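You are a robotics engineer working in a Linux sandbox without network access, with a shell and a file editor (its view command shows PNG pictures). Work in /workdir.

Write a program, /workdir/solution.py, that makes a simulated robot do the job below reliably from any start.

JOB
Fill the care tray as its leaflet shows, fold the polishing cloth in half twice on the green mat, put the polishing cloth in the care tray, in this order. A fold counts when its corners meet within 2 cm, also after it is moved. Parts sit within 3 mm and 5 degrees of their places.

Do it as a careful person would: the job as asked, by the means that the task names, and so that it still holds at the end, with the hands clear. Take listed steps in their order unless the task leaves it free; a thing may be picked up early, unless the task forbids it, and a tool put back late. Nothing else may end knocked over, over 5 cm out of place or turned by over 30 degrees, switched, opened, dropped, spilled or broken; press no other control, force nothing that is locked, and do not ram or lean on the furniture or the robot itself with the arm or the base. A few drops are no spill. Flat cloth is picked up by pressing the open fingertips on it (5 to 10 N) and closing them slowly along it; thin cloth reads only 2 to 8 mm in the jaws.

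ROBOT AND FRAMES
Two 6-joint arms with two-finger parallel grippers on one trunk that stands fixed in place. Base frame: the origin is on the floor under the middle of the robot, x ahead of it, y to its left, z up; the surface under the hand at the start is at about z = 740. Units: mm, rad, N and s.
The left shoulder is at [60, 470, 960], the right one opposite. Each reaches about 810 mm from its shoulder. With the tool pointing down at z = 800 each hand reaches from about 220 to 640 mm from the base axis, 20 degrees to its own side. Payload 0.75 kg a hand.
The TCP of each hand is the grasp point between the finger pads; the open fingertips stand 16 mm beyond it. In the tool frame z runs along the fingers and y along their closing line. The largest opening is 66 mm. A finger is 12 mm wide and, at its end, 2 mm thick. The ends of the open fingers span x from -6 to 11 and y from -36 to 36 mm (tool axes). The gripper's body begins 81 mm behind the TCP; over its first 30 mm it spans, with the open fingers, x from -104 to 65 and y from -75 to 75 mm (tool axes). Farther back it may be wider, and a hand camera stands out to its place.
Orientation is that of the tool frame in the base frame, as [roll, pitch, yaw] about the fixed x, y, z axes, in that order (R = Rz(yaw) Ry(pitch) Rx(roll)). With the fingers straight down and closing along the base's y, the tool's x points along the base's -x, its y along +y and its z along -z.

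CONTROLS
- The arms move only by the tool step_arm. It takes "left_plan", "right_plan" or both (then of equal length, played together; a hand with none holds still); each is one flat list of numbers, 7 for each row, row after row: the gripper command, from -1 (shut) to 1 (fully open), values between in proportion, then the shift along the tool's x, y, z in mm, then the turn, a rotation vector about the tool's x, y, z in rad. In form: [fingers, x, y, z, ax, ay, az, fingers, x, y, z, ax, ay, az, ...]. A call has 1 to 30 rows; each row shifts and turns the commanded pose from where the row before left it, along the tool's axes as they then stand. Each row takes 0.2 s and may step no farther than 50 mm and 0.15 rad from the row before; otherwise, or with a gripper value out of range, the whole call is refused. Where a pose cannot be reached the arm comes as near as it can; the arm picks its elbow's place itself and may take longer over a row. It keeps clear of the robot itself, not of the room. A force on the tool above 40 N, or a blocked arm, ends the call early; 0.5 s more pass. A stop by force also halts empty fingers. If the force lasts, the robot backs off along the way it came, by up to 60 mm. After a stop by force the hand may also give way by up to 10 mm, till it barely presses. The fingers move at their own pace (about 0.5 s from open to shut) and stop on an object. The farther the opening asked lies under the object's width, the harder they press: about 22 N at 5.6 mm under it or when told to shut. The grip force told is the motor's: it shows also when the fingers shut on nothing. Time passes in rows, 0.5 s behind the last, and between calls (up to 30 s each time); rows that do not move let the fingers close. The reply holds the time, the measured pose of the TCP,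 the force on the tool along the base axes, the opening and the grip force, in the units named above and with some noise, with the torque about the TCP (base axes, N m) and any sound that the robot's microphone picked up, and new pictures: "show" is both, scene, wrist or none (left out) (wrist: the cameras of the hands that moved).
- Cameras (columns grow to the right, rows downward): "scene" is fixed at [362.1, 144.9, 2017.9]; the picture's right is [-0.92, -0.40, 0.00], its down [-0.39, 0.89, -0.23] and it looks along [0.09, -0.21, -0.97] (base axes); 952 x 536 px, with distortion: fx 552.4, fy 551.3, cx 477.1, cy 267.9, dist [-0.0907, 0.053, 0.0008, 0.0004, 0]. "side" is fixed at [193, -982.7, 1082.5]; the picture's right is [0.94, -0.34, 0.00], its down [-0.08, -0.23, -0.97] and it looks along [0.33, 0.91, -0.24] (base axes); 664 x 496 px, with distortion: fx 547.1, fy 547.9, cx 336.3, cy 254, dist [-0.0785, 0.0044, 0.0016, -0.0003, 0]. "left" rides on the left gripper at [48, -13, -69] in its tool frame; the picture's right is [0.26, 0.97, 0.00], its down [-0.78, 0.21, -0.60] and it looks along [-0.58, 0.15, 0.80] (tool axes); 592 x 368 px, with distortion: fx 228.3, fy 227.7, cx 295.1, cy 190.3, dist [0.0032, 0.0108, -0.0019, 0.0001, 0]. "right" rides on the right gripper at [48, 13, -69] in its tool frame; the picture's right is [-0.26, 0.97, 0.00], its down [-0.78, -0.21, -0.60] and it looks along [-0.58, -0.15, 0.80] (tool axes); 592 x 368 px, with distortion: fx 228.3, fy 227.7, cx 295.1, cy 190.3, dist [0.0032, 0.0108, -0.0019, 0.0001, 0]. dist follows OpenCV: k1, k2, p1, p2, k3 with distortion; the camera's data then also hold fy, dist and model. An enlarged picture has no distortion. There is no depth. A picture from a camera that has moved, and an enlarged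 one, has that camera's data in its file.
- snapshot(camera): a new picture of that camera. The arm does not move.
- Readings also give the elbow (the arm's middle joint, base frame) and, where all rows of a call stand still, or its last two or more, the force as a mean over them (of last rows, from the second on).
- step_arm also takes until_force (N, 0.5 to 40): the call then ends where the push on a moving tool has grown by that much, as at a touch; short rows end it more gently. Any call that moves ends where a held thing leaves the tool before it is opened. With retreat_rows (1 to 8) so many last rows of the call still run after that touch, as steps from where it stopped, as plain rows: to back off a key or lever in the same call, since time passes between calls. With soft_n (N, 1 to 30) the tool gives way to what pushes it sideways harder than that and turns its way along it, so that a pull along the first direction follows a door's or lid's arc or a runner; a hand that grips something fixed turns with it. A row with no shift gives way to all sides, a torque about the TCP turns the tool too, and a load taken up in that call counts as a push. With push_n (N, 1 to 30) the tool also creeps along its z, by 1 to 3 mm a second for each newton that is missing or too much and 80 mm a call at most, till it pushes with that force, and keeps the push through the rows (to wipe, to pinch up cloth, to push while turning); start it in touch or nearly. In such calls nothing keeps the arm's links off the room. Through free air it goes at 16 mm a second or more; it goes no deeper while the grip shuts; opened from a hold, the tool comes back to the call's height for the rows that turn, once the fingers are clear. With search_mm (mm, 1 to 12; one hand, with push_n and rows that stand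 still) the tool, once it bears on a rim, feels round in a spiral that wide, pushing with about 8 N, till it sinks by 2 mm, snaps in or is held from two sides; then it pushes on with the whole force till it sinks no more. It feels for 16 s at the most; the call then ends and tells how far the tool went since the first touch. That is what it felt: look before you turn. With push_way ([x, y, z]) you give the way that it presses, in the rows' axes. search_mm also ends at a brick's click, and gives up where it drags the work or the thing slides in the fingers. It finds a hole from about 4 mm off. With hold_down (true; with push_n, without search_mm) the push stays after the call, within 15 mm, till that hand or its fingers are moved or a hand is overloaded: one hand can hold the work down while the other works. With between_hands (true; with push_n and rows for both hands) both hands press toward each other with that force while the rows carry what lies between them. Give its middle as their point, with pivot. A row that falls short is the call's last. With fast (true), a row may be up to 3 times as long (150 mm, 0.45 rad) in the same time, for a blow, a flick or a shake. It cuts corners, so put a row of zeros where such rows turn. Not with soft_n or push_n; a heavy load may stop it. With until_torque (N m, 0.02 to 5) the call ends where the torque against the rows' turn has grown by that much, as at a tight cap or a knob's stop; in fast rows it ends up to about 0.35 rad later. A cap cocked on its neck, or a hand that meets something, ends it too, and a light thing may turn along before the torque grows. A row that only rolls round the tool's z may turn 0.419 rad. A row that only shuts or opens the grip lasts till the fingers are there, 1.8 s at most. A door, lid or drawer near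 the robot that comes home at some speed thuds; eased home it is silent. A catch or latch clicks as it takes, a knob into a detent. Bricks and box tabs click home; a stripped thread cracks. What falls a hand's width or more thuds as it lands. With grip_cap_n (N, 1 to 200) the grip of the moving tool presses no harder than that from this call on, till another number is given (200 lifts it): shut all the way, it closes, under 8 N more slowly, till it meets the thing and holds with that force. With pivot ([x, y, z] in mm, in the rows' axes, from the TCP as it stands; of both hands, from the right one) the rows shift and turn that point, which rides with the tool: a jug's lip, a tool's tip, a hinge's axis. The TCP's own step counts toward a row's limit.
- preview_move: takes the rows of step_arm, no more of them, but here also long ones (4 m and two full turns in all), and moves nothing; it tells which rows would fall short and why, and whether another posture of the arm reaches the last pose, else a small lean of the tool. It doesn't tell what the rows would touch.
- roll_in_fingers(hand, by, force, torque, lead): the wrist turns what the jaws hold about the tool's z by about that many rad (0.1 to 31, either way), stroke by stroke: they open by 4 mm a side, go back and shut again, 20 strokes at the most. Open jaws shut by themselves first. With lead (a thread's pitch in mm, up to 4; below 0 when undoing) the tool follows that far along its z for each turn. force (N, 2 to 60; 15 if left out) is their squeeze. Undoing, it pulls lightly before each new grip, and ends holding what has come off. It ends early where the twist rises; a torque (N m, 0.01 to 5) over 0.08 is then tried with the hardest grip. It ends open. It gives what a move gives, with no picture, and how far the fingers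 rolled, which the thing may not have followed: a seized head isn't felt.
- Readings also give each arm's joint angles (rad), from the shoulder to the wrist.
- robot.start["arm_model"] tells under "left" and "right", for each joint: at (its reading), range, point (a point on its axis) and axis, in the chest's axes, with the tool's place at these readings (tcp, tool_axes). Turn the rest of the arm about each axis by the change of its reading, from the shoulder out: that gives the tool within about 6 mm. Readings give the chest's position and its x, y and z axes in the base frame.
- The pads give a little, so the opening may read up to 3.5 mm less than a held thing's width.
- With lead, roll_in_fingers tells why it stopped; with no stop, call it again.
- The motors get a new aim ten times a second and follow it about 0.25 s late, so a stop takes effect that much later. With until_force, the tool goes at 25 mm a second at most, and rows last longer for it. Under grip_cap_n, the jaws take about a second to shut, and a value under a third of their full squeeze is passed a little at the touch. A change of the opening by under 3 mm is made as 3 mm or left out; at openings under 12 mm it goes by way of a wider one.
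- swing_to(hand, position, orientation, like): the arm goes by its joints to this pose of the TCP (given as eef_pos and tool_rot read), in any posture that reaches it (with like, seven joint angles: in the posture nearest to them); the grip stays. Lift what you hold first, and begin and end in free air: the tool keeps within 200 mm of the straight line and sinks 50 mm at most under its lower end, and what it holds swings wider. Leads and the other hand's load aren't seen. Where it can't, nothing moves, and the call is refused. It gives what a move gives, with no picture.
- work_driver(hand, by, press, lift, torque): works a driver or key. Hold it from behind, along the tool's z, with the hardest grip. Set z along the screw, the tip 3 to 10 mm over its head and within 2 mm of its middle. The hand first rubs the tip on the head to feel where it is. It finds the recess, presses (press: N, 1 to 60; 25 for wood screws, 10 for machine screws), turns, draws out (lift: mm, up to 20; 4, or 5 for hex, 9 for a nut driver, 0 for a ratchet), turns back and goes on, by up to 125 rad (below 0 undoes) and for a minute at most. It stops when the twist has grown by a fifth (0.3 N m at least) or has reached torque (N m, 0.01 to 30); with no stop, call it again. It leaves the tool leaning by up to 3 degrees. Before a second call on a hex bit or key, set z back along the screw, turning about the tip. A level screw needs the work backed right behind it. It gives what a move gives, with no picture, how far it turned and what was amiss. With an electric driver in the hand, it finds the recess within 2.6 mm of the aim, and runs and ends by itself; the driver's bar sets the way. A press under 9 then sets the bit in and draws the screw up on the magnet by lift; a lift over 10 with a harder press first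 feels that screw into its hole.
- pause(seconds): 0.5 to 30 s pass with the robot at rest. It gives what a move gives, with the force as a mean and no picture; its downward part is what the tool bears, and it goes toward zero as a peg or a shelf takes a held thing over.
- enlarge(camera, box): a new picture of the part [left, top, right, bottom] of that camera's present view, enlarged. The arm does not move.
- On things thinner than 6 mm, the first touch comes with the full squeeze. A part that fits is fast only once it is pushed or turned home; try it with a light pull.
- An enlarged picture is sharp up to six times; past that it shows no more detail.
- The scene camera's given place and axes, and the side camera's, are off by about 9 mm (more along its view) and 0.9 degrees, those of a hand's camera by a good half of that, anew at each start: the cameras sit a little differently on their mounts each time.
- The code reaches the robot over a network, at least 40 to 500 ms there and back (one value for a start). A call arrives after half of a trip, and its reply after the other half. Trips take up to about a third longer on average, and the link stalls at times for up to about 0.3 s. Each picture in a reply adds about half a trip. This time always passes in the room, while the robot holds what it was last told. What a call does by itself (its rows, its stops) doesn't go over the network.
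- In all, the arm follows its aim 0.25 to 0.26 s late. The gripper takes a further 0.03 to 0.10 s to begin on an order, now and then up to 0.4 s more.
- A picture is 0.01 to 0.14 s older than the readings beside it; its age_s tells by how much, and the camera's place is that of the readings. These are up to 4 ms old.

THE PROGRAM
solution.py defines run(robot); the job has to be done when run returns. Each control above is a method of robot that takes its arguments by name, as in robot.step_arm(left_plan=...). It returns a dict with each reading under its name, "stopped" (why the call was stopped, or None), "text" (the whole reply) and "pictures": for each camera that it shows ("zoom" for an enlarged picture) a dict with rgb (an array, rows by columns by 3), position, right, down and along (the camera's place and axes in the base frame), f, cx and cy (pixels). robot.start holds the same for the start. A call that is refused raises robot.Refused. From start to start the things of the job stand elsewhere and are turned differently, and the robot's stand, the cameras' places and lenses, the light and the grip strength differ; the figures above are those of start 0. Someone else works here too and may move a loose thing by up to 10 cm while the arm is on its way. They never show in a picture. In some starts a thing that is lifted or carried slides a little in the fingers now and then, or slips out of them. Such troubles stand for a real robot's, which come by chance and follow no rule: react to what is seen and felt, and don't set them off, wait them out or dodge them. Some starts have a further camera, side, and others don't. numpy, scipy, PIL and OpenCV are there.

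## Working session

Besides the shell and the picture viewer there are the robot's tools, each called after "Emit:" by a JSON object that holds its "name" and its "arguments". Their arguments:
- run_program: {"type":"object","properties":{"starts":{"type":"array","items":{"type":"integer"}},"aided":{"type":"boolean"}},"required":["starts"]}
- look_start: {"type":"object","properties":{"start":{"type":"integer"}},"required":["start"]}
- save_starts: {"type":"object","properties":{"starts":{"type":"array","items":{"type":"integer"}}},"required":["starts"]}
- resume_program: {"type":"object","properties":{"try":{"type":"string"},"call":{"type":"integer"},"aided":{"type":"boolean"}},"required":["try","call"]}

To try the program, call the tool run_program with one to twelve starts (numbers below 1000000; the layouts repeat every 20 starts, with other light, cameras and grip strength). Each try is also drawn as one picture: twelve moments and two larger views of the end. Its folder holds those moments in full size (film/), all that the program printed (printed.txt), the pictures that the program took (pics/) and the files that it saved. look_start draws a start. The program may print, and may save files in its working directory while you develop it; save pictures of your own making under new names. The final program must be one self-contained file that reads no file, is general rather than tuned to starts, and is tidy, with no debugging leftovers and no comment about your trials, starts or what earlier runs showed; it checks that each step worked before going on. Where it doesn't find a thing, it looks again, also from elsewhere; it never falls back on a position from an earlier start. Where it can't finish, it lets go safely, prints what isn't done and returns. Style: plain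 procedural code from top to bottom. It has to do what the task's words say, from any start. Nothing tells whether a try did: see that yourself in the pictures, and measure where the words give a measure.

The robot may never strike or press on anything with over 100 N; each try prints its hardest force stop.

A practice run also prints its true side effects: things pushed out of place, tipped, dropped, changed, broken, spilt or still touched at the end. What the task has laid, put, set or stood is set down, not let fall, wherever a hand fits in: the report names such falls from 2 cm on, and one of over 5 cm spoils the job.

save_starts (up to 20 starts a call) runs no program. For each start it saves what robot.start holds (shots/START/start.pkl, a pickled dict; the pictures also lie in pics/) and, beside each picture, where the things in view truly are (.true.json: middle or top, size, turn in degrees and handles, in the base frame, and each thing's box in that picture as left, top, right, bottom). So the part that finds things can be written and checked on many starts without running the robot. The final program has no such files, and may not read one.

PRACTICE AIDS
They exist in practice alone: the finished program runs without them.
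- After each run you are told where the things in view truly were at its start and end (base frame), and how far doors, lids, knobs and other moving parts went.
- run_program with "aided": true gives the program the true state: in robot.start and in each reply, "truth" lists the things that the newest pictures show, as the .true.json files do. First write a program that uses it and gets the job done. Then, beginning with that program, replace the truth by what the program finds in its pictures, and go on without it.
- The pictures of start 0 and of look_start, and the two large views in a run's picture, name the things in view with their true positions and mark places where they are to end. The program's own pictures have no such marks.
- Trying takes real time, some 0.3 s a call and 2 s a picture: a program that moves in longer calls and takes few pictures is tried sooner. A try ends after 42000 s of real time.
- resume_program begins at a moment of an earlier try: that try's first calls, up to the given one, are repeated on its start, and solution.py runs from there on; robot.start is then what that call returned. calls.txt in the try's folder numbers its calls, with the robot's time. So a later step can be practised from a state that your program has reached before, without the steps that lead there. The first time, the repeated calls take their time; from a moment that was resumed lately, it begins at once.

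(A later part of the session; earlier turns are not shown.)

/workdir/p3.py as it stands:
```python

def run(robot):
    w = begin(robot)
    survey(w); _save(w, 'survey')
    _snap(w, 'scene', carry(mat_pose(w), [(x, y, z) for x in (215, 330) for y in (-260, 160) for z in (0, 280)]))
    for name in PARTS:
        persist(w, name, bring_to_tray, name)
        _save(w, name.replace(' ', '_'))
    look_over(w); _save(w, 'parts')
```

```bash
cd /workdir && ls && wc -l s[0-9]_*.py devhook.py p3.py
```

```text
__pycache__
a1.py
a2.py
a3.py
a4.py
a5.py
a6.py
a7.py
build.sh
c1.py
c10.py
c11.py
c2.py
c3.py
c4.py
c5.py
c6.py
c7.py
c8.py
c9.py
cx.py
d1.py
d10.py
d11.py
d12.py
d13.py
d2.py
d3.py
d4.py
d5.py
d6.py
d7.py
d8.py
d9.py
dd.py
devhook.py
dv.py
e1.py
e2.py
e3.py
exp_common.py
last.sh
montage.py
p1.py
p2.py
p3.py
pics
replay.py
runs
s0_head.py
s1_arm.py
s2_eye.py
s3_survey.py
s4_parts_eye.py
s5_parts.py
shots
solution.py
start0
t1.py
t2.py
t3.py
t4.py
v
  138 s0_head.py
  201 s1_arm.py
  291 s2_eye.py
  134 s3_survey.py
  202 s4_parts_eye.py
  452 s5_parts.py
   58 devhook.py
    9 p3.py
 1485 total
```

```bash
cd /workdir && cat s0_head.py s1_arm.py
```

```text
"""Fill the care tray, fold the polishing cloth twice and lay it in the tray.

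Lengths are in mm. A pose is a 4 x 4 matrix in the base frame. A hand's pose is that of its
tip frame: the tool's axes, with the origin midway between the two fingertips.
"""
import re
from types import SimpleNamespace

import cv2
import numpy as np
from scipy import ndimage
from scipy.spatial.transform import Rotation

HANDS = ("left", "right")
SIDE = {"left": 1, "right": -1}
UP = np.array([0.0, 0.0, 1.0])
ANY_TURN = np.radians(np.arange(0, 360, 15))

# The robot.
TIP = np.array([3.8, 0.0, 16.0])            # the tip frame's origin, from the TCP
OPEN = 66.0
HAND_BODY = [((-30, 30), (-75, 75), (-97, -108)), ((38, 66), (-32, 32), (-76, -100)), ((-110, -30), (-40, 40), (-112, -123))]
MOVING_JOINTS = [0, 1, 3, 4, 5, 6]
FRICTION = np.radians([0.14, 0.05, 0.42, 0.18, 0.22, 0.18])     # how far a joint trails its aim,
LOAD_FRICTION = np.radians([0.0, 0.48, 0.0, 0.0, 0.0, 0.0])     # how much more for a lever of 300 mm,
DROOP = np.radians([0.0, 0.62, 0.53, 0.4, 0.4, 0.0])            # and its sag for that lever

# The bench. Heights count from the bench top, places in the tray from the tray's middle.
BENCH_Z = 740.0
MAT_HALF, MAT_TOP, CLOTH_TOP = (175.0, 180.0), 2.0, 3.6
TRAY_HALF, TRAY_TOP, TRAY_FLOOR, TRAY_WALL = (165.0, 106.0), 30.0, 4.0, 6.0
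INSERT_TOP, INSERT_END, HOLE_DEPTH = 22.0, -48.0, 16.0
BAY_MIDDLE = (56.0, 0.0)
CLEARANCE = 0.7

# The parts, in the leaflet's order. Round ones are stacks of (colour, from height, to height,
# lower radius, upper radius); the sticks are boxes. "hole" is the place shown on the leaflet,
# "width" what goes into that hole, and "grips" the heights at which the fingertips may hold.
PARTS = {
    "polish tin": dict(hole=(-121, 66), width=50, height=36, grips=(31,), stack=[
        ("green", 0, 26, 25, 25), ("grey", 26, 35, 25.5, 25.5), ("white", 35, 35.1, 25.5, 25.5)]),
    "wax brush": dict(hole=(-136, 4), width=24, height=82, grips=(34, 50), stack=[
        ("wood", 0, 30, 10.8, 12), ("wood", 30, 44, 12, 11), ("grey", 44, 56, 11, 11),
        ("black", 56, 76, 10, 13.3), ("black", 76, 82, 13.3, 10.5)]),
    "oil bottle": dict(hole=(-73, 20), width=32, height=88.4, grips=(42, 54), stack=[
        ("amber", 0, 3, 14.5, 16), ("amber", 3, 60, 16, 16), ("amber", 60, 72, 16, 9.5),
        ("white", 72, 87.4, 9.7, 9.7), ("white", 87.4, 88.4, 9.7, 8.7)]),
    "beech pen": dict(hole=(-69, -35), width=16, height=96, grips=(48, 74), stack=[
        ("labelled", 0, 62, 8, 8), ("beech", 62, 94.5, 8.5, 8.5), ("beech", 94.5, 96, 8.5, 7.6)]),
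    "white pen": dict(hole=(-69, -80), width=16, height=96, grips=(48, 74), stack=[
        ("labelled", 0, 62, 8, 8), ("white", 62, 94.5, 8.5, 8.5), ("white", 94.5, 96, 8.5, 7.6)]),
    "beech stick": dict(hole=(-124, -36), box=(8, 12), width=24, height=60, grips=(40, 51), colour="beech"),
    "white stick": dict(hole=(-124, -80), box=(8, 12), width=24, height=60, grips=(40, 51), colour="white"),
}
STAND = dict(box=(20, 60), height=22, colour="wood")

# Colours as (brightness, red over green, blue over green) in logs, against the mat, and their spread.
COLOURS = {
    "white": ((0.38, 0.24, 0.07), (0.2, 0.05, 0.06)), "beech": ((0.16, 0.56, -0.19), (0.26, 0.085, 0.08)),
    "amber": ((-0.25, 0.64, -0.25), (0.2, 0.11, 0.18)), "wood": ((0.1, 0.4, -0.17), (0.26, 0.045, 0.06)),
    "black": ((-0.36, 0.32, 0.05), (0.25, 0.05, 0.06)), "green": ((-0.28, -0.11, -0.05), (0.18, 0.1, 0.07)),
}

# Where the unknowns lie in the vector that the pictures refine.
MAT, TRAY, SCENE = slice(0, 4), slice(4, 7), slice(7, 13)
ARM = {"left": slice(13, 37), "right": slice(37, 61)}
UNKNOWNS = 61
SLACK_SPREAD = np.r_[[0.5] * 3, np.radians([0.12] * 3)]


class Stuck(Exception):
    """The job cannot go on."""


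class Setback(Exception):
    """A step did not work: lift the hands, look again and repeat it."""


# ---------------------------------------------------------------- geometry

def turn(vector):
    return cv2.Rodrigues(np.asarray(vector, float))[0]


def turn_of(matrix):
    return Rotation.from_matrix(matrix).as_rotvec()


def frame(place, axes=None):
    pose = np.eye(4)
    pose[:3, 3] = place
    if axes is not None:
        pose[:3, :3] = axes
    return pose


def carry(pose, points):
    return np.asarray(points, float) @ pose[:3, :3].T + pose[:3, 3]


def shifted(pose, shift):
    return frame(pose[:3, 3] + shift, pose[:3, :3])


def nudged(pose, twist):
    return frame(pose[:3, 3] + twist[:3], turn(twist[3:]) @ pose[:3, :3])


def difference(pose, start):
    return np.r_[pose[:3, 3] - start[:3, 3], turn_of(pose[:3, :3] @ start[:3, :3].T)]


def heading(angle):
    return np.array([np.cos(angle), np.sin(angle), 0.0])


def bearing(vector):
    return np.arctan2(vector[1], vector[0])


def wrap(angle, period=2 * np.pi):
    return (angle + period / 2) % period - period / 2


def unit(vectors):
    return vectors / (np.linalg.norm(vectors, axis=-1, keepdims=True) + 1e-12)


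def squared_up(matrix):
    u, _, v = np.linalg.svd(matrix)
    return u @ v


def hand_axes(yaw, lean=0.0, side_lean=0.0):
    """Fingers down, the camera looking toward yaw; a lean swings the fingertips that way."""
    return turn(UP * yaw) @ turn([side_lean, 0, 0]) @ turn([0, -lean, 0]) @ np.diag([-1.0, 1.0, -1.0])


# ---------------------------------------------------------------- the arms

def make_arm(start, hand):
    model = start["arm_model"][hand]
    chest = frame(start["chest position"], squared_up(np.array(start["chest axes"]).T))
    tool = chest @ frame(model["tcp"], squared_up(np.array(model["tool_axes"]).T))
    points = carry(chest, model["point"])[MOVING_JOINTS]
    return SimpleNamespace(
        at=np.array(model["at"])[MOVING_JOINTS], limits=np.array(model["range"])[MOVING_JOINTS],
        points=points, axes=unit(np.array(model["axis"])[MOVING_JOINTS] @ chest[:3, :3].T),
        tip=tool @ frame(TIP), shoulder=points[1], lead=np.zeros(6), gap=OPEN, lens=None, last_look=None,
        holds=None, held=None, load=0.0)


def chain(arm, joints):
    """The tip's pose at these joint angles, with each joint's point and axis."""
    pose, points, axes = np.eye(4), [], []
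    for point, axis, angle in zip(arm.points, arm.axes, joints - arm.at):
        points.append(carry(pose, point))
        axes.append(pose[:3, :3] @ axis)
        rotation = turn(axis * angle)
        pose = pose @ frame(point - rotation @ point, rotation)
    return pose @ arm.tip, np.array(points), np.array(axes)


def joint_twists(pose, points, axes):
    return np.vstack([np.cross(axes, pose[:3, 3] - points).T, axes.T])


def levers(pose, points, axes):
    """The lever of the weight about each joint, in units of 300 mm."""
    weights = np.array([points[4]] * 3 + [pose[:3, 3]] * 3)
    return (np.cross(weights - points, -UP) * axes).sum(1) / 300


def solve_joints(arm, goal, joints, true_pose=None):
    scale = np.array([1, 1, 1, 200, 200, 200.0])
    for _ in range(25):
        pose, points, axes = chain(arm, joints)
        error = difference(goal, true_pose(joints) if true_pose else pose) * scale
        if np.abs(error).max() < 0.01:
            break
        twists = joint_twists(pose, points, axes) * scale[:, None]
        step = np.linalg.solve(twists.T @ twists + 25 * np.eye(6), twists.T @ error)
        joints = joints + step * min(1, 0.4 / np.abs(step).max())
    return joints


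def read_pose(w, hand):
    axes = Rotation.from_euler("xyz", w.reading[hand + "_tool_rot"]).as_matrix()
    return frame(w.reading[hand + "_eef_pos"], axes) @ frame(TIP)


def read_joints(w, hand):
    return solve_joints(w.arms[hand], read_pose(w, hand), np.array(w.reading[hand + "_joint angles"])[MOVING_JOINTS])


def true_pose(w, hand, joints=None):
    """Where the tip really is at these readings, by the errors that the pictures have shown."""
    arm, errors = w.arms[hand], w.state[ARM[hand]]
    joints = read_joints(w, hand) if joints is None else joints
    bend = np.r_[0, errors[6:8], 0, errors[8], 0] * levers(*chain(arm, joints))
    pose = shifted(chain(arm, joints + errors[:6] + bend)[0], errors[9:12])
    return nudged(pose @ nudged(np.eye(4), errors[12:18]), errors[18:24])


def error_twists(w, hand, joints):
    """How the tip's true pose changes with each of that arm's errors."""
    pose, points, axes = chain(w.arms[hand], joints)
    twists = joint_twists(pose, points, axes)
    bends = (twists * levers(pose, points, axes))[:, [1, 2, 4]]
    return np.hstack([twists, bends, np.eye(6)[:, :3], np.kron(np.eye(2), pose[:3, :3]), np.eye(6)])


def reach_to_spare(w, hand, pose):
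    """How far the arm is from being stretched out at this pose; -1 if its wrist could not take it."""
    arm = w.arms[hand]
    upper, fore, tool = np.linalg.norm(np.diff(np.vstack([arm.points[[1, 2, 4]], arm.tip[:3, 3]]), axis=0), axis=1)
    to_wrist = pose[:3, 3] - tool * pose[:3, 2] - arm.shoulder
    span, out = np.linalg.norm(to_wrist), heading(bearing(to_wrist))
    if not 190 < span < upper + fore or to_wrist @ out < 150:
        return -1
    slope = np.arcsin(to_wrist[2] / span) - np.arccos((span ** 2 + fore ** 2 - upper ** 2) / (2 * span * fore))
    forearm = out * np.cos(slope) + UP * np.sin(slope)
    hinge, bend = unit(np.cross(forearm, pose[:3, 2])), np.arccos(forearm @ pose[:3, 2])
    fits = 0.3 < bend < 1.9 and hinge @ np.cross(UP, out) > 0 and hinge @ pose[:3, 1] > -0.88
    return upper + fore - span if fits else -1


def within_reach(w, hand, pose):
    return reach_to_spare(w, hand, pose) > 12


def call(w, control, **arguments):
    reply = getattr(w.robot, control)(**arguments)
    if "left_eef_pos" in reply:
        w.reading = reply
    return reply


def aim_of(arm, joints, lead):
    """The TCP pose to ask for so that the soft joints come to rest at these angles."""
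    return chain(arm, joints + lead - DROOP * levers(*chain(arm, joints)))[0] @ frame(-TIP)


def friction(arm, joints):
    return FRICTION + LOAD_FRICTION * np.abs(levers(*chain(arm, joints)))


def joints_for(w, hand, pose, near):
    return solve_joints(w.arms[hand], pose, near, lambda angles: true_pose(w, hand, angles))


def plan_rows(w, hand, poses, gaps):
    """Rows that lead the tip through these true poses; for each, the joints' aim and their run one way."""
    arm, joints, rows, states = w.arms[hand], read_joints(w, hand), [], []
    lead, run = arm.lead, np.zeros(6)
    aim = aim_of(arm, joints, lead)
    for pose, gap in zip(poses, gaps):
        following = joints_for(w, hand, pose, joints)
        change, band = following - joints, friction(arm, following)
        lead, run = np.clip(lead + 3 * change, -band, band), np.where(run * change < 0, change, run + change)
        step = np.linalg.inv(aim) @ aim_of(arm, following, lead)
        shift, rotation = step[:3, 3], turn_of(step[:3, :3])
        share = min(1, 49 / (np.linalg.norm(shift) + 1e-9), 0.148 / (np.linalg.norm(rotation) + 1e-9))
        rows += [float(value) for value in (2 * gap / OPEN - 1, *(shift * share), *(rotation * share))]
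        aim, joints = aim @ frame(shift * share, turn(rotation * share)), following
        states.append((joints + lead, run, float(gap)))
    return rows, states


def note_lead(w, hand, aimed, run):
    """A joint that has been running trails its aim by its friction; one that stuck, by what is read."""
    joints = read_joints(w, hand)
    band = friction(w.arms[hand], joints)
    stuck = np.clip(aimed - joints, -1.5 * band, 1.5 * band)
    w.arms[hand].lead = np.where(np.abs(run) > 0.7 * band + np.radians(0.3), np.sign(run) * band, stuck)


def check_grip(w, hand):
    arm = w.arms[hand]
    if w.reading[hand + "_finger_gap"] < 0.4 * arm.load:
        name, arm.holds, arm.load = arm.holds, None, 0.0
        if name:
            w.parts[name] = frame([*(true_pose(w, hand) @ arm.held)[:2, 3], bench_z(w)])
        raise Setback(f"the {name or 'cloth'} slipped out of the {hand} hand")


def play(w, tracks, gaps=None, **options):
    """Move through the poses of each hand's track, one a row. Returns whether a touch ended the move."""
    count, done = len(next(iter(tracks.values()))), 0
    gaps = {hand: np.broadcast_to((gaps or {}).get(hand, w.arms[hand].gap), count) for hand in tracks}
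    while done < count:
        size = count - done if count - done <= 30 else min(30, (count - done + 1) // 2)
        plans = {hand: plan_rows(w, hand, tracks[hand][done:done + size], gaps[hand][done:]) for hand in tracks}
        stopped = call(w, "step_arm", show="none", **{hand + "_plan": plans[hand][0] for hand in plans}, **options)["stopped"]
        row = re.search(r"row (\d+)", stopped or "")
        played = int(np.clip(int(row[1]), 1, size)) if row else size
        for hand, (_, states) in plans.items():
            aimed, run, w.arms[hand].gap = states[played - 1]
            note_lead(w, hand, aimed, run)
        for hand in tracks:
            check_grip(w, hand)
        if stopped and "left the tool" not in stopped:
            if "until_force" in options:
                return True
            raise Setback(stopped)
        done += played
    return False


def glide(w, paths, stride=30.0, gaps=None, **options):
    """Go along straight pieces through each hand's list of poses, easing in and out."""
    paths = {hand: [true_pose(w, hand)] + list(poses) for hand, poses in paths.items()}
    steps = {hand: [difference(b, a) for a, b in zip(poses, poses[1:])] for hand, poses in paths.items()}
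    lengths = np.max([[max(np.linalg.norm(step[:3]) / stride, np.linalg.norm(step[3:]) / 0.1, 1e-6) for step in own]
                      for own in steps.values()], axis=0)
    marks = np.r_[0, np.cumsum(lengths)]
    pace = np.ones(int(np.ceil(marks[-1])) + (2 if marks[-1] > 1.5 else 0))
    pace[[0, -1]] = 0.4
    along = np.cumsum(pace) / pace.sum() * marks[-1]
    pieces = np.clip(np.searchsorted(marks, along) - 1, 0, len(lengths) - 1)
    tracks = {hand: [nudged(paths[hand][k], steps[hand][k] * (s - marks[k]) / lengths[k]) for k, s in zip(pieces, along)]
              for hand in paths}
    return play(w, tracks, gaps, **options)


def set_gap(w, gaps, **options):
    """Take each hand's fingers through its list of openings, one a row, while the arms stand still."""
    plans = {hand + "_plan": [float(value) for gap in series for value in (2 * gap / OPEN - 1, 0, 0, 0, 0, 0, 0)]
             for hand, series in gaps.items()}
    if call(w, "step_arm", show="none", **plans, **options)["stopped"]:
        call(w, "step_arm", show="none", **{name: plan[-7:] * 3 for name, plan in plans.items()})
    for hand, series in gaps.items():
        w.arms[hand].gap, w.arms[hand].load = float(series[-1]), 0.0


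def park_pose(w, hand):
    return frame(w.arms[hand].shoulder + [200, 110 * SIDE[hand], 30], hand_axes(0.0))
```

```bash
cd /workdir && cat s2_eye.py s3_survey.py
```

```text
# ---------------------------------------------------------------- cameras

def make_view(picture, name):
    """A picture with its lens, in log colours. Its pose has the axes right, down and along."""
    axes = squared_up(np.array([picture["right"], picture["down"], picture["along"]]).T)
    rgb = np.ascontiguousarray(picture["rgb"][:, :, :3])
    log = np.log(cv2.GaussianBlur(rgb.astype(np.float32), (0, 0), 0.7) + 12)
    red, green, blue = np.moveaxis(log, -1, 0)
    return SimpleNamespace(
        name=name, told=frame(picture["position"], axes), pose=None, joints=None,
        focal=np.array([picture["f"], picture.get("fy", picture["f"])]), centre=np.array([picture["cx"], picture["cy"]]),
        dist=np.array(picture.get("dist", np.zeros(5)), float), rgb=rgb, hidden=np.zeros(rgb.shape[:2], bool),
        log=log, likeness={}, tint=np.stack([0.6 * green, red - green, blue - green], -1))


def project(view, points):
    local = (np.asarray(points, float) - view.pose[:3, 3]) @ view.pose[:3, :3]
    x, y = np.moveaxis(local[..., :2] / np.maximum(local[..., 2:], 1e-3), -1, 0)
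    k1, k2, p1, p2, k3 = view.dist
    r = np.minimum(x * x + y * y, 4)
    stretch = 1 + r * (k1 + r * (k2 + r * k3))
    bent = [x * stretch + 2 * p1 * x * y + p2 * (r + 2 * x * x), y * stretch + 2 * p2 * x * y + p1 * (r + 2 * y * y)]
    return np.stack(bent, -1) * view.focal + view.centre


def sample(image, pixels):
    """The image's values at these pixels; NaN outside it."""
    flat = np.clip(pixels, -9, 9999).astype(np.float32).reshape(-1, 2)
    padded = np.resize(flat, (len(flat) // 1000 + 1, 1000, 2))
    values = cv2.remap(image.astype(np.float32, copy=False), padded, None, cv2.INTER_LINEAR,
                       borderMode=cv2.BORDER_CONSTANT, borderValue=(np.nan,) * 4)
    return values.reshape((-1,) + image.shape[2:])[:len(flat)].reshape(pixels.shape[:-1] + image.shape[2:])


def hide(view, points, margin=2):
    """Mark the pixels that a convex body with these corners covers."""
    local = (points - view.pose[:3, 3]) @ view.pose[:3, :3]
    near, far = points[local[:, 2] < 5], points[local[:, 2] >= 5]
    if len(far) < 3:
        return
    share = (local[local[:, 2] >= 5, 2] - 5)[:, None] / (local[local[:, 2] >= 5, 2][:, None] - local[local[:, 2] < 5, 2])
    cut = (far[:, None] + share[..., None] * (near - far[:, None])).reshape(-1, 3)
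    outline = cv2.convexHull(np.clip(project(view, np.vstack([far, cut])), -2e4, 2e4).round().astype(np.int32))
    mask = cv2.fillConvexPoly(np.zeros(view.hidden.shape, np.uint8), outline, 1)
    view.hidden |= cv2.dilate(mask, np.ones((2 * margin + 1,) * 2, np.uint8)) > 0


def finger_blocks(gap):
    """The corners of the convex pieces of both fingers, in the tip frame."""
    levels = [(0, -5, 5, 0, 2), (-43, -22, 15, 4.5, 23), (-52, -26, 21, 5, 27), (-64, -30, 24, 6, 27), (-97, -25, 15, 8, 27)]
    rings = [np.array([(x, gap / 2 + y, z) for x in level[:2] for y in level[2:]]) for z, *level in levels]
    return [np.vstack(pair) * [1, side, 1] for side in (1, -1) for pair in zip(rings, rings[1:])]


def place_view(w, view):
    if view.name == "scene":
        view.pose = nudged(view.told, w.state[SCENE])
    else:
        view.pose = true_pose(w, view.name, view.joints) @ w.arms[view.name].lens


def loosen(w, hand, kept):
    """Keep only this share of the arm's passing error, which the model of its joints leaves out."""
    slack = np.arange(UNKNOWNS)[ARM[hand]][18:]
    w.state[slack] *= kept
    w.spread[slack] *= kept
    w.spread[:, slack] *= kept
    w.spread[slack, slack] += (1 - kept ** 2) * SLACK_SPREAD ** 2


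def look(w, name, around=None):
    """A new picture from that camera; enlarged on the points `around`, if given."""
    if around is None:
        view = make_view(call(w, "snapshot", camera=name)["pictures"][name], name)
    else:
        whole = w.lenses[name]
        whole.joints = None
        place_view(w, whole)
        pixels, size = project(whole, around), np.array(whole.rgb.shape[1::-1])
        half = size / 2 * np.clip((np.ptp(pixels, axis=0) / size).max(), 1 / 6, 0.9)
        middle = np.clip((pixels.min(0) + pixels.max(0)) / 2, half, size - half)
        box = [float(value) for value in np.r_[middle - half, middle + half]]
        view = make_view(call(w, "enlarge", camera=name, box=box)["pictures"]["zoom"], name)
    if name == "scene":
        place_view(w, view)
        return view
    arm, view.joints = w.arms[name], read_joints(w, name)
    pose = chain(arm, view.joints)[0]
    if arm.last_look is not None:
        travel = difference(pose, arm.last_look)
        loosen(w, name, np.exp(-np.linalg.norm(travel[:3]) / 150 - np.linalg.norm(travel[3:]) - 0.01))
    arm.last_look = pose
    place_view(w, view)
    for block in finger_blocks(w.reading[name + "_finger_gap"]):
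        hide(view, carry(view.pose @ np.linalg.inv(arm.lens), block), int(2 + view.focal[0] / 200))
    return view


# ---------------------------------------------------------------- edges
# An outline is an array of rows: a point on an edge, the way along the edge, the way inward.

def straight(start, end, inward, count):
    start, end = np.array(start, float), np.array(end, float)
    points = start + (end - start) * ((np.arange(count) + 1) / (count + 1))[:, None]
    return np.stack(np.broadcast_arrays(points, unit(end - start), np.array(inward, float)), 1)


def oblong(middle, half, count):
    corners = np.array(middle, float) + np.array([(1, 1, 0), (-1, 1, 0), (-1, -1, 0), (1, -1, 0)]) * [*half, 0]
    return np.vstack([straight(a, b, np.cross(UP, unit(b - a)), count) for a, b in zip(corners, np.roll(corners, -1, 0))])


def ring(middle, radius, count):
    outward = np.array([heading(angle) for angle in np.arange(count) * 2 * np.pi / count])
    return np.stack([middle + radius * outward, np.cross(UP, outward), -outward], 1)


def carry_outline(pose, outline):
    return outline @ pose[:3, :3].T + np.array([1, 0, 0])[:, None] * pose[:3, 3]


def find_edges(view, shade, outline, reach, least):
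    """Search across an outline for the largest rise of `shade` toward its inside.

    A shade of several channels is searched for the largest change. Returns the pixels found,
    the normals there, and which rows were found and which could be seen at all."""
    points = outline[:, 0]
    pixels = project(view, points)
    along = unit(project(view, points + 0.1 * outline[:, 1]) - pixels)
    normals = along[:, ::-1] * [-1, 1]
    normals *= np.sign(((project(view, points + 0.1 * outline[:, 2]) - pixels) * normals).sum(1))[:, None]
    width = 4 + int(min(reach, 16) / 4)
    offsets = np.arange(-int(2 * reach) - width, int(2 * reach) + width + 1) / 2
    line = pixels[:, None] + offsets[:, None] * normals[:, None]
    masked = np.where(view.hidden.reshape(view.hidden.shape + (1,) * (shade.ndim - 2)), np.float32(np.nan), shade)
    profile = sum(sample(masked, line + k * along[:, None]) for k in (-1, 0, 1)) / 3
    taps = np.arange(-width, width + 1)
    kernel = taps * np.exp(-2.0 * (taps / width) ** 2)
    rise = np.lib.stride_tricks.sliding_window_view(profile, len(kernel), axis=1) @ (kernel / kernel[taps > 0].sum())
    rise = np.nan_to_num(np.linalg.norm(rise, axis=2) if rise.ndim == 3 else rise, nan=-9)
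    rows, best = np.arange(len(points)), np.clip(rise.argmax(1), 1, rise.shape[1] - 2)
    before, peak, after = (rise[rows, best + k] for k in (-1, 0, 1))
    visible = (rise[:, rise.shape[1] // 2] > -9) & ((points - view.pose[:3, 3]) @ view.pose[:3, 2] > 20)
    found = (peak > least) & (peak >= np.maximum(before, after)) & (np.minimum(before, after) > -9)
    across = offsets[best + width] + 0.25 * (before - after) / np.minimum(before - 2 * peak + after, -1e-9) * found
    return pixels + across[:, None] * normals, normals, found, visible


def edge_slopes(view, points, normals):
    """How many pixels an edge moves across itself for each mm that its point moves."""
    pixels = project(view, points)
    return np.stack([((project(view, points + 0.1 * axis) - pixels) * normals).sum(1) for axis in np.eye(3)], 1) * 10


def twist_slopes(slopes, points, origin):
    return np.hstack([slopes, np.cross(points - origin, slopes)])


def robust_step(slopes, misses, scale, stiffness, offset):
    """One Gauss-Newton step that gives little weight to large misses, and the new stiffness."""
    weights = 1 / (1 + (misses / scale) ** 2) ** 2 / max(scale, 0.8) ** 2
    stiffer = stiffness + slopes.T @ (slopes * weights[:, None])
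    return np.linalg.solve(stiffer, slopes.T @ (weights * misses) - stiffness @ offset), stiffer


def reaches(first):
    """Search widths in pixels, shrinking from the first one."""
    return [first * 0.6 ** k for k in range(12) if first * 0.6 ** k > 3] + [3, 2]


# ---------------------------------------------------------------- calibration on mat and tray

def bench_z(w):
    return w.state[2]


def mat_pose(w):
    return frame(w.state[:3], turn(UP * w.state[3]))


def tray_pose(w):
    return frame([*w.state[4:6], bench_z(w)], turn(UP * w.state[6]))


def hole_pose(w, name):
    """The pose of that part when it sits in its hole."""
    return tray_pose(w) @ frame((*PARTS[name]["hole"], INSERT_TOP - HOLE_DEPTH))


def hole_outline(name):
    part = PARTS[name]
    middle = np.array([*part["hole"], INSERT_TOP])
    if "box" in part:
        return oblong(middle, np.add(part["box"], CLEARANCE), 6)
    return ring(middle, part["width"] / 2 + CLEARANCE, 12 + round(part["width"] / 2))


def rim_outline(eye):
    """Where the tray's red walls end, for a camera at `eye` in the tray's frame."""
    foot, top = (oblong(UP * height, TRAY_HALF, 30) for height in (0, TRAY_TOP))
    inner = oblong(UP * TRAY_TOP, np.subtract(TRAY_HALF, TRAY_WALL), 30) * [[1], [1], [-1]]
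    facing = ((eye - top[:, 0]) * top[:, 2]).sum(1) < 0
    return np.vstack([foot[facing], inner[facing], top[~facing]])


def landmark_edges(w, view, kind, reach):
    """The found edges of the mat, the tray's rim or its empty holes: points, pixels, normals, number in sight."""
    red, green, blue = np.moveaxis(view.log, -1, 0)
    if kind == "mat":
        outline = carry_outline(mat_pose(w), oblong(UP * MAT_TOP, MAT_HALF, 60))
        outline = outline[unit(view.pose[:3, 3] - outline[:, 0])[:, 2] > 0.42]
        shade = np.where(red - blue > 0.25, np.float32(np.nan), green - 0.3 * red - 0.7 * blue)
    elif kind == "rim":
        outline = carry_outline(tray_pose(w), rim_outline(carry(np.linalg.inv(tray_pose(w)), view.pose[:3, 3])))
        shade = red - green
    else:
        outline = carry_outline(tray_pose(w), np.vstack([hole_outline(name) for name in PARTS if name not in w.seated]))
        shade = -(red + green) / 2
    pixels, normals, found, visible = find_edges(view, shade, outline, reach, 0.05)
    return outline[found, 0], pixels[found], normals[found], visible.sum()


def calibrate(w, view, kinds, reach):
    """Refine the unknowns on one picture. Keeps them as they were if its edges do not fit."""
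    before, stiffness = w.state.copy(), np.linalg.inv(w.spread)
    for width in reaches(reach):
        edges = [landmark_edges(w, view, kind, width) for kind in kinds]
        local = [carry(np.linalg.inv(mat_pose(w) if kind == "mat" else tray_pose(w)), found[0])
                 for kind, found in zip(kinds, edges)]
        for scale in (width, width / 2, width / 3):
            rows, misses = [], []
            for kind, own, (_, pixels, normals, _) in zip(kinds, local, edges):
                pose = mat_pose(w) if kind == "mat" else tray_pose(w)
                points = carry(pose, own)
                slopes, row = edge_slopes(view, points, normals), np.zeros((len(points), UNKNOWNS))
                row[:, [0, 1, 2, 3] if kind == "mat" else [4, 5, 2, 6]] = \
                    twist_slopes(slopes, points, pose[:3, 3])[:, [0, 1, 2, 5]]
                if view.name == "scene":
                    row[:, SCENE] = -twist_slopes(slopes, points, view.pose[:3, 3])
                else:
                    tip = (view.pose @ np.linalg.inv(w.arms[view.name].lens))[:3, 3]
                    row[:, ARM[view.name]] = -twist_slopes(slopes, points, tip) @ error_twists(w, view.name, view.joints)
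                rows.append(row)
                misses.append(((pixels - project(view, points)) * normals).sum(1))
            misses = np.concatenate(misses)
            step, stiffer = robust_step(np.vstack(rows), misses, scale, stiffness, w.state - before)
            w.state = w.state + step
            place_view(w, view)
    good, visible = (np.abs(misses) < (1.6 if "rim" in kinds else 0.9)).sum(), sum(found[3] for found in edges)
    if good < 12 or good < 0.5 * visible:
        w.state = before
        place_view(w, view)
        return False
    w.spread = np.linalg.inv(stiffer)
    w.parts.update({name: hole_pose(w, name) for name in w.seated})
    return True


def find_lens(w, hand):
    """Find where the hand's camera sits from the open fingertips, seen against a bright ground."""
    arm, outline = w.arms[hand], []
    for side in (1, -1):
        y = w.reading[hand + "_finger_gap"] / 2
        outline += [straight((5, y * side, 0), (-5, y * side, 0), (0, 0.3 * side, -1), 14),
                    straight((5, (y + 1.8) * side, 0), (7.6, (y + 7.6) * side, -13), (-1, 0, 0), 14),
                    straight((-5, y * side, 0), (-9.8, (y + 1.4) * side, -13), (0, side, 0), 14)]
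    outline, told = np.vstack(outline), arm.lens
    view = look(w, hand, carry(true_pose(w, hand), [(x, y, 0) for x in (-22, 22) for y in (-50, 50)]))
    view.hidden[:] = False
    view.pose = told
    shade = np.exp(view.log[..., 0]) / -255
    shifts = np.mgrid[-12:13:1.5, -12:13:1.5, -12:13:1.5].reshape(3, -1).T
    inward = unit(np.cross(outline[:, 0] - told[:3, 3], outline[:, 1]))
    inward *= 1.2 * np.sign((inward * outline[:, 2]).sum(1))[:, None]
    contrast = np.nan_to_num(sample(shade, project(view, outline[:, 0] + inward - shifts[:, None]))
                             - sample(shade, project(view, outline[:, 0] - inward - shifts[:, None])))
    view.pose = shifted(told, shifts[np.minimum(contrast, 0.3).sum(1).argmax()])
    stiffness = np.diag(1 / np.r_[[5.0] * 3, np.radians([0.35] * 3)] ** 2)
    for width in reaches(9):
        pixels, normals, found, _ = find_edges(view, shade, outline, width, 0.08)
        points, pixels, normals = outline[found, 0], pixels[found], normals[found]
        for scale in (width, width / 2):
            misses = ((pixels - project(view, points)) * normals).sum(1)
            slopes = -twist_slopes(edge_slopes(view, points, normals), points, view.pose[:3, 3])
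            view.pose = nudged(view.pose, robust_step(slopes, misses, scale, stiffness, difference(view.pose, told))[0])
    if (np.abs(misses) < 1).sum() < 0.7 * len(outline):
        return False
    arm.lens = view.pose
    return True


# ---------------------------------------------------------------- finding the bench

def begin(robot):
    """Everything that the program knows: the arms, the cameras, and the unknowns with their spread."""
    start = robot.start
    w = SimpleNamespace(robot=robot, reading=start, arms={hand: make_arm(start, hand) for hand in HANDS},
                        lenses={name: make_view(start["pictures"][name], name) for name in ("scene",) + HANDS},
                        state=np.zeros(UNKNOWNS), seated=[], parts={}, casts={}, misses=[])
    arm_spread = np.r_[np.radians([1.2, 1.0, 1.0, 2.0, 2.0, 2.0, 0.4, 0.4, 0.4]), [1.5] * 6, np.radians([0.5] * 3), SLACK_SPREAD]
    w.spread = np.diag(np.r_[40, 40, 2, 0.1, 40, 40, 0.1, [8] * 3, np.radians([0.8] * 3), arm_spread, arm_spread] ** 2)
    w.state[2] = BENCH_Z
    for hand in HANDS:
        w.arms[hand].lens = np.linalg.inv(read_pose(w, hand)) @ w.lenses[hand].told
    return w


def ground_grid(middle, half, step, height):
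    """Points of a level grid: rows run along x, columns along y."""
    xs, ys = (np.arange(-half[k], half[k] + step / 2, step) + middle[k] for k in (0, 1))
    return np.stack(np.broadcast_arrays(xs[:, None], ys[None], float(height)), -1)


def colours_at(view, points):
    """Log colours at these points; NaN where they are hidden or out of the picture."""
    return sample(np.where(view.hidden[..., None], np.float32(np.nan), view.log), project(view, points))


def is_yellow(colours):
    red, green, blue = np.moveaxis(colours, -1, 0)
    return (green - blue > 0.42) & (np.abs(red - green - 0.1) < 0.2) & (green - blue > 2.2 * (red - green))


def largest_patch(mask):
    labels, count = ndimage.label(mask)
    return labels == 1 + np.bincount(labels.ravel())[1:].argmax() if count else mask


def find_mat(w, view):
    grid = ground_grid((500, 0), (400, 700), 4, bench_z(w))
    colours = colours_at(view, grid)
    red, green, blue = np.moveaxis(ndimage.uniform_filter(np.nan_to_num(colours), (3, 3, 1)), -1, 0)
    patch = 2 * green - red - blue > 0.17
    patch = largest_patch(ndimage.binary_opening(ndimage.binary_closing(patch, iterations=2), iterations=5))
    if patch.sum() * 16 < 2.8 * np.prod(MAT_HALF):
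        return False
    middle, _, angle = cv2.minAreaRect(grid[patch][:, :2].astype(np.float32))
    w.state[[0, 1, 3]] = *middle, wrap(np.radians(angle), np.pi / 2)
    found = calibrate(w, view, ["mat"], 8)
    learn_cast(w, view)
    return found


def find_tray(w, view):
    """Match the tray's red rim, tan insert and white bay."""
    step, best = 4, (0, None, None)
    grid = ground_grid((480, -250), (450, 650), step, bench_z(w) + INSERT_TOP)
    red, green, blue = np.moveaxis(np.nan_to_num(colours_at(view, grid)), -1, 0)
    seen = np.stack([red - green > 0.24, (red - blue > 0.25) & (red - green < 0.27) & (green - blue < 0.55),
                     (np.abs(red - blue) < 0.22) & (green > np.median(green[green > 0]) + 0.5)], -1).astype(np.float32)
    local = ground_grid((0, 0), (200, 200), step, 0)
    for yaw in np.radians(np.arange(-180, 180, 5)):
        x, y, _ = np.moveaxis(local @ turn(UP * yaw), -1, 0)
        inset = np.minimum(TRAY_HALF[0] - np.abs(x), TRAY_HALF[1] - np.abs(y))
        zones = np.stack([(inset > -3) & (inset < 9), (inset > 9) & (x < -50), (inset > 14) & (x > -40)], -1)
        match = cv2.matchTemplate(seen, (zones / zones.sum((0, 1))).astype(np.float32), cv2.TM_CCORR)
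        if match.max() > best[0]:
            best = match.max(), np.add(np.unravel_index(match.argmax(), match.shape), len(local) // 2), yaw
    if best[0] < 1.7:
        return False
    w.state[4:7] = *grid[tuple(best[1])][:2], best[2]
    w.spread[TRAY], w.spread[:, TRAY] = 0, 0
    return follow_tray(w, 8.0)


def follow_tray(w, doubt=3.0):
    """Fit the tray's rim in an enlarged picture, allowing for a shift of about that many mm."""
    w.spread[TRAY, TRAY] += np.diag([doubt, doubt, doubt / 130]) ** 2
    view = look(w, "scene", carry(tray_pose(w), oblong(UP * TRAY_TOP, np.add(TRAY_HALF, 25), 2)[:, 0]))
    return calibrate(w, view, ["rim"], (doubt + 3) * pixels_per_mm(view, tray_pose(w)[:3, 3]))


def go_high(w, hand, goal, height=170.0, stride=40.0):
    """Go to a pose by way of free air above the things on the bench."""
    here, level = true_pose(w, hand), bench_z(w) + height
    path = [shifted(pose, UP * (level - pose[2, 3])) for pose in (here, goal) if pose[2, 3] < level - 5]
    return glide(w, {hand: path + [goal]}, stride)


def calibrate_arm(w, hand):
    """Look at the fingertips over the cloth, then at the mat and tray from several postures."""
    side, arm = SIDE[hand], w.arms[hand]

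    def over_mat(x, y, height, yaw, lean, side_lean=0):
        axes = hand_axes(*np.radians([-side * yaw, lean, side * side_lean]))
        return frame(carry(mat_pose(w), (x, side * y, height)), axes)

    for x, y, lean in [(-80, 40, 12), (-60, 60, 22), (-110, 20, 25), (-90, 80, 30), (-100, 0, 35)]:
        if within_reach(w, hand, over_mat(x, y, 90, 35, lean)):
            go_high(w, hand, over_mat(x, y, 90, 35, lean))
            if find_lens(w, hand):
                break
    else:
        raise Stuck(f"the {hand} fingertips could not be made out")
    postures = [(-170, 90, 150, 0, 0), (-140, 40, 110, 50, 15), (-170, 110, 210, -20, 10, 10), (-110, 200, 150, 80, 0),
                (-190, 260, 170, 25, -5, -10), (-60, 300, 160, 120, -5), (-40, 200, 170, 35, 22), (-200, 330, 150, 55, 8),
                (-150, 230, 150, -15, 0), (-10, 330, 190, 75, 5, -15)]
    fitted = 0
    for posture in postures:
        if within_reach(w, hand, over_mat(*posture)):
            go_high(w, hand, over_mat(*posture), 140)
            kinds = ["mat", "holes"] if hand == "right" and fitted >= 2 else ["mat"]
            view = look(w, hand)
            fitted += calibrate(w, view, kinds, [36, 14, 8, 5][min(fitted, 3)])
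            if fitted == 2:
                learn_cast(w, view)
    if fitted < 4:
        raise Stuck(f"the {hand} camera could not make out the mat")


def survey(w):
    glide(w, {hand: [park_pose(w, hand)] for hand in HANDS}, 45, {hand: OPEN for hand in HANDS})
    for finder, thing in ((find_mat, "green mat"), (find_tray, "care tray")):
        for attempt in range(4):
            if finder(w, look(w, "scene")):
                break
            aside = np.array([-40.0, 40.0, 20.0]) * (attempt + 1)
            glide(w, {hand: [shifted(park_pose(w, hand), aside * [1, SIDE[hand], 1])] for hand in HANDS})
        else:
            raise Stuck(f"the {thing} was not found")
    for hand in HANDS:
        calibrate_arm(w, hand)
        go_high(w, hand, park_pose(w, hand))
```

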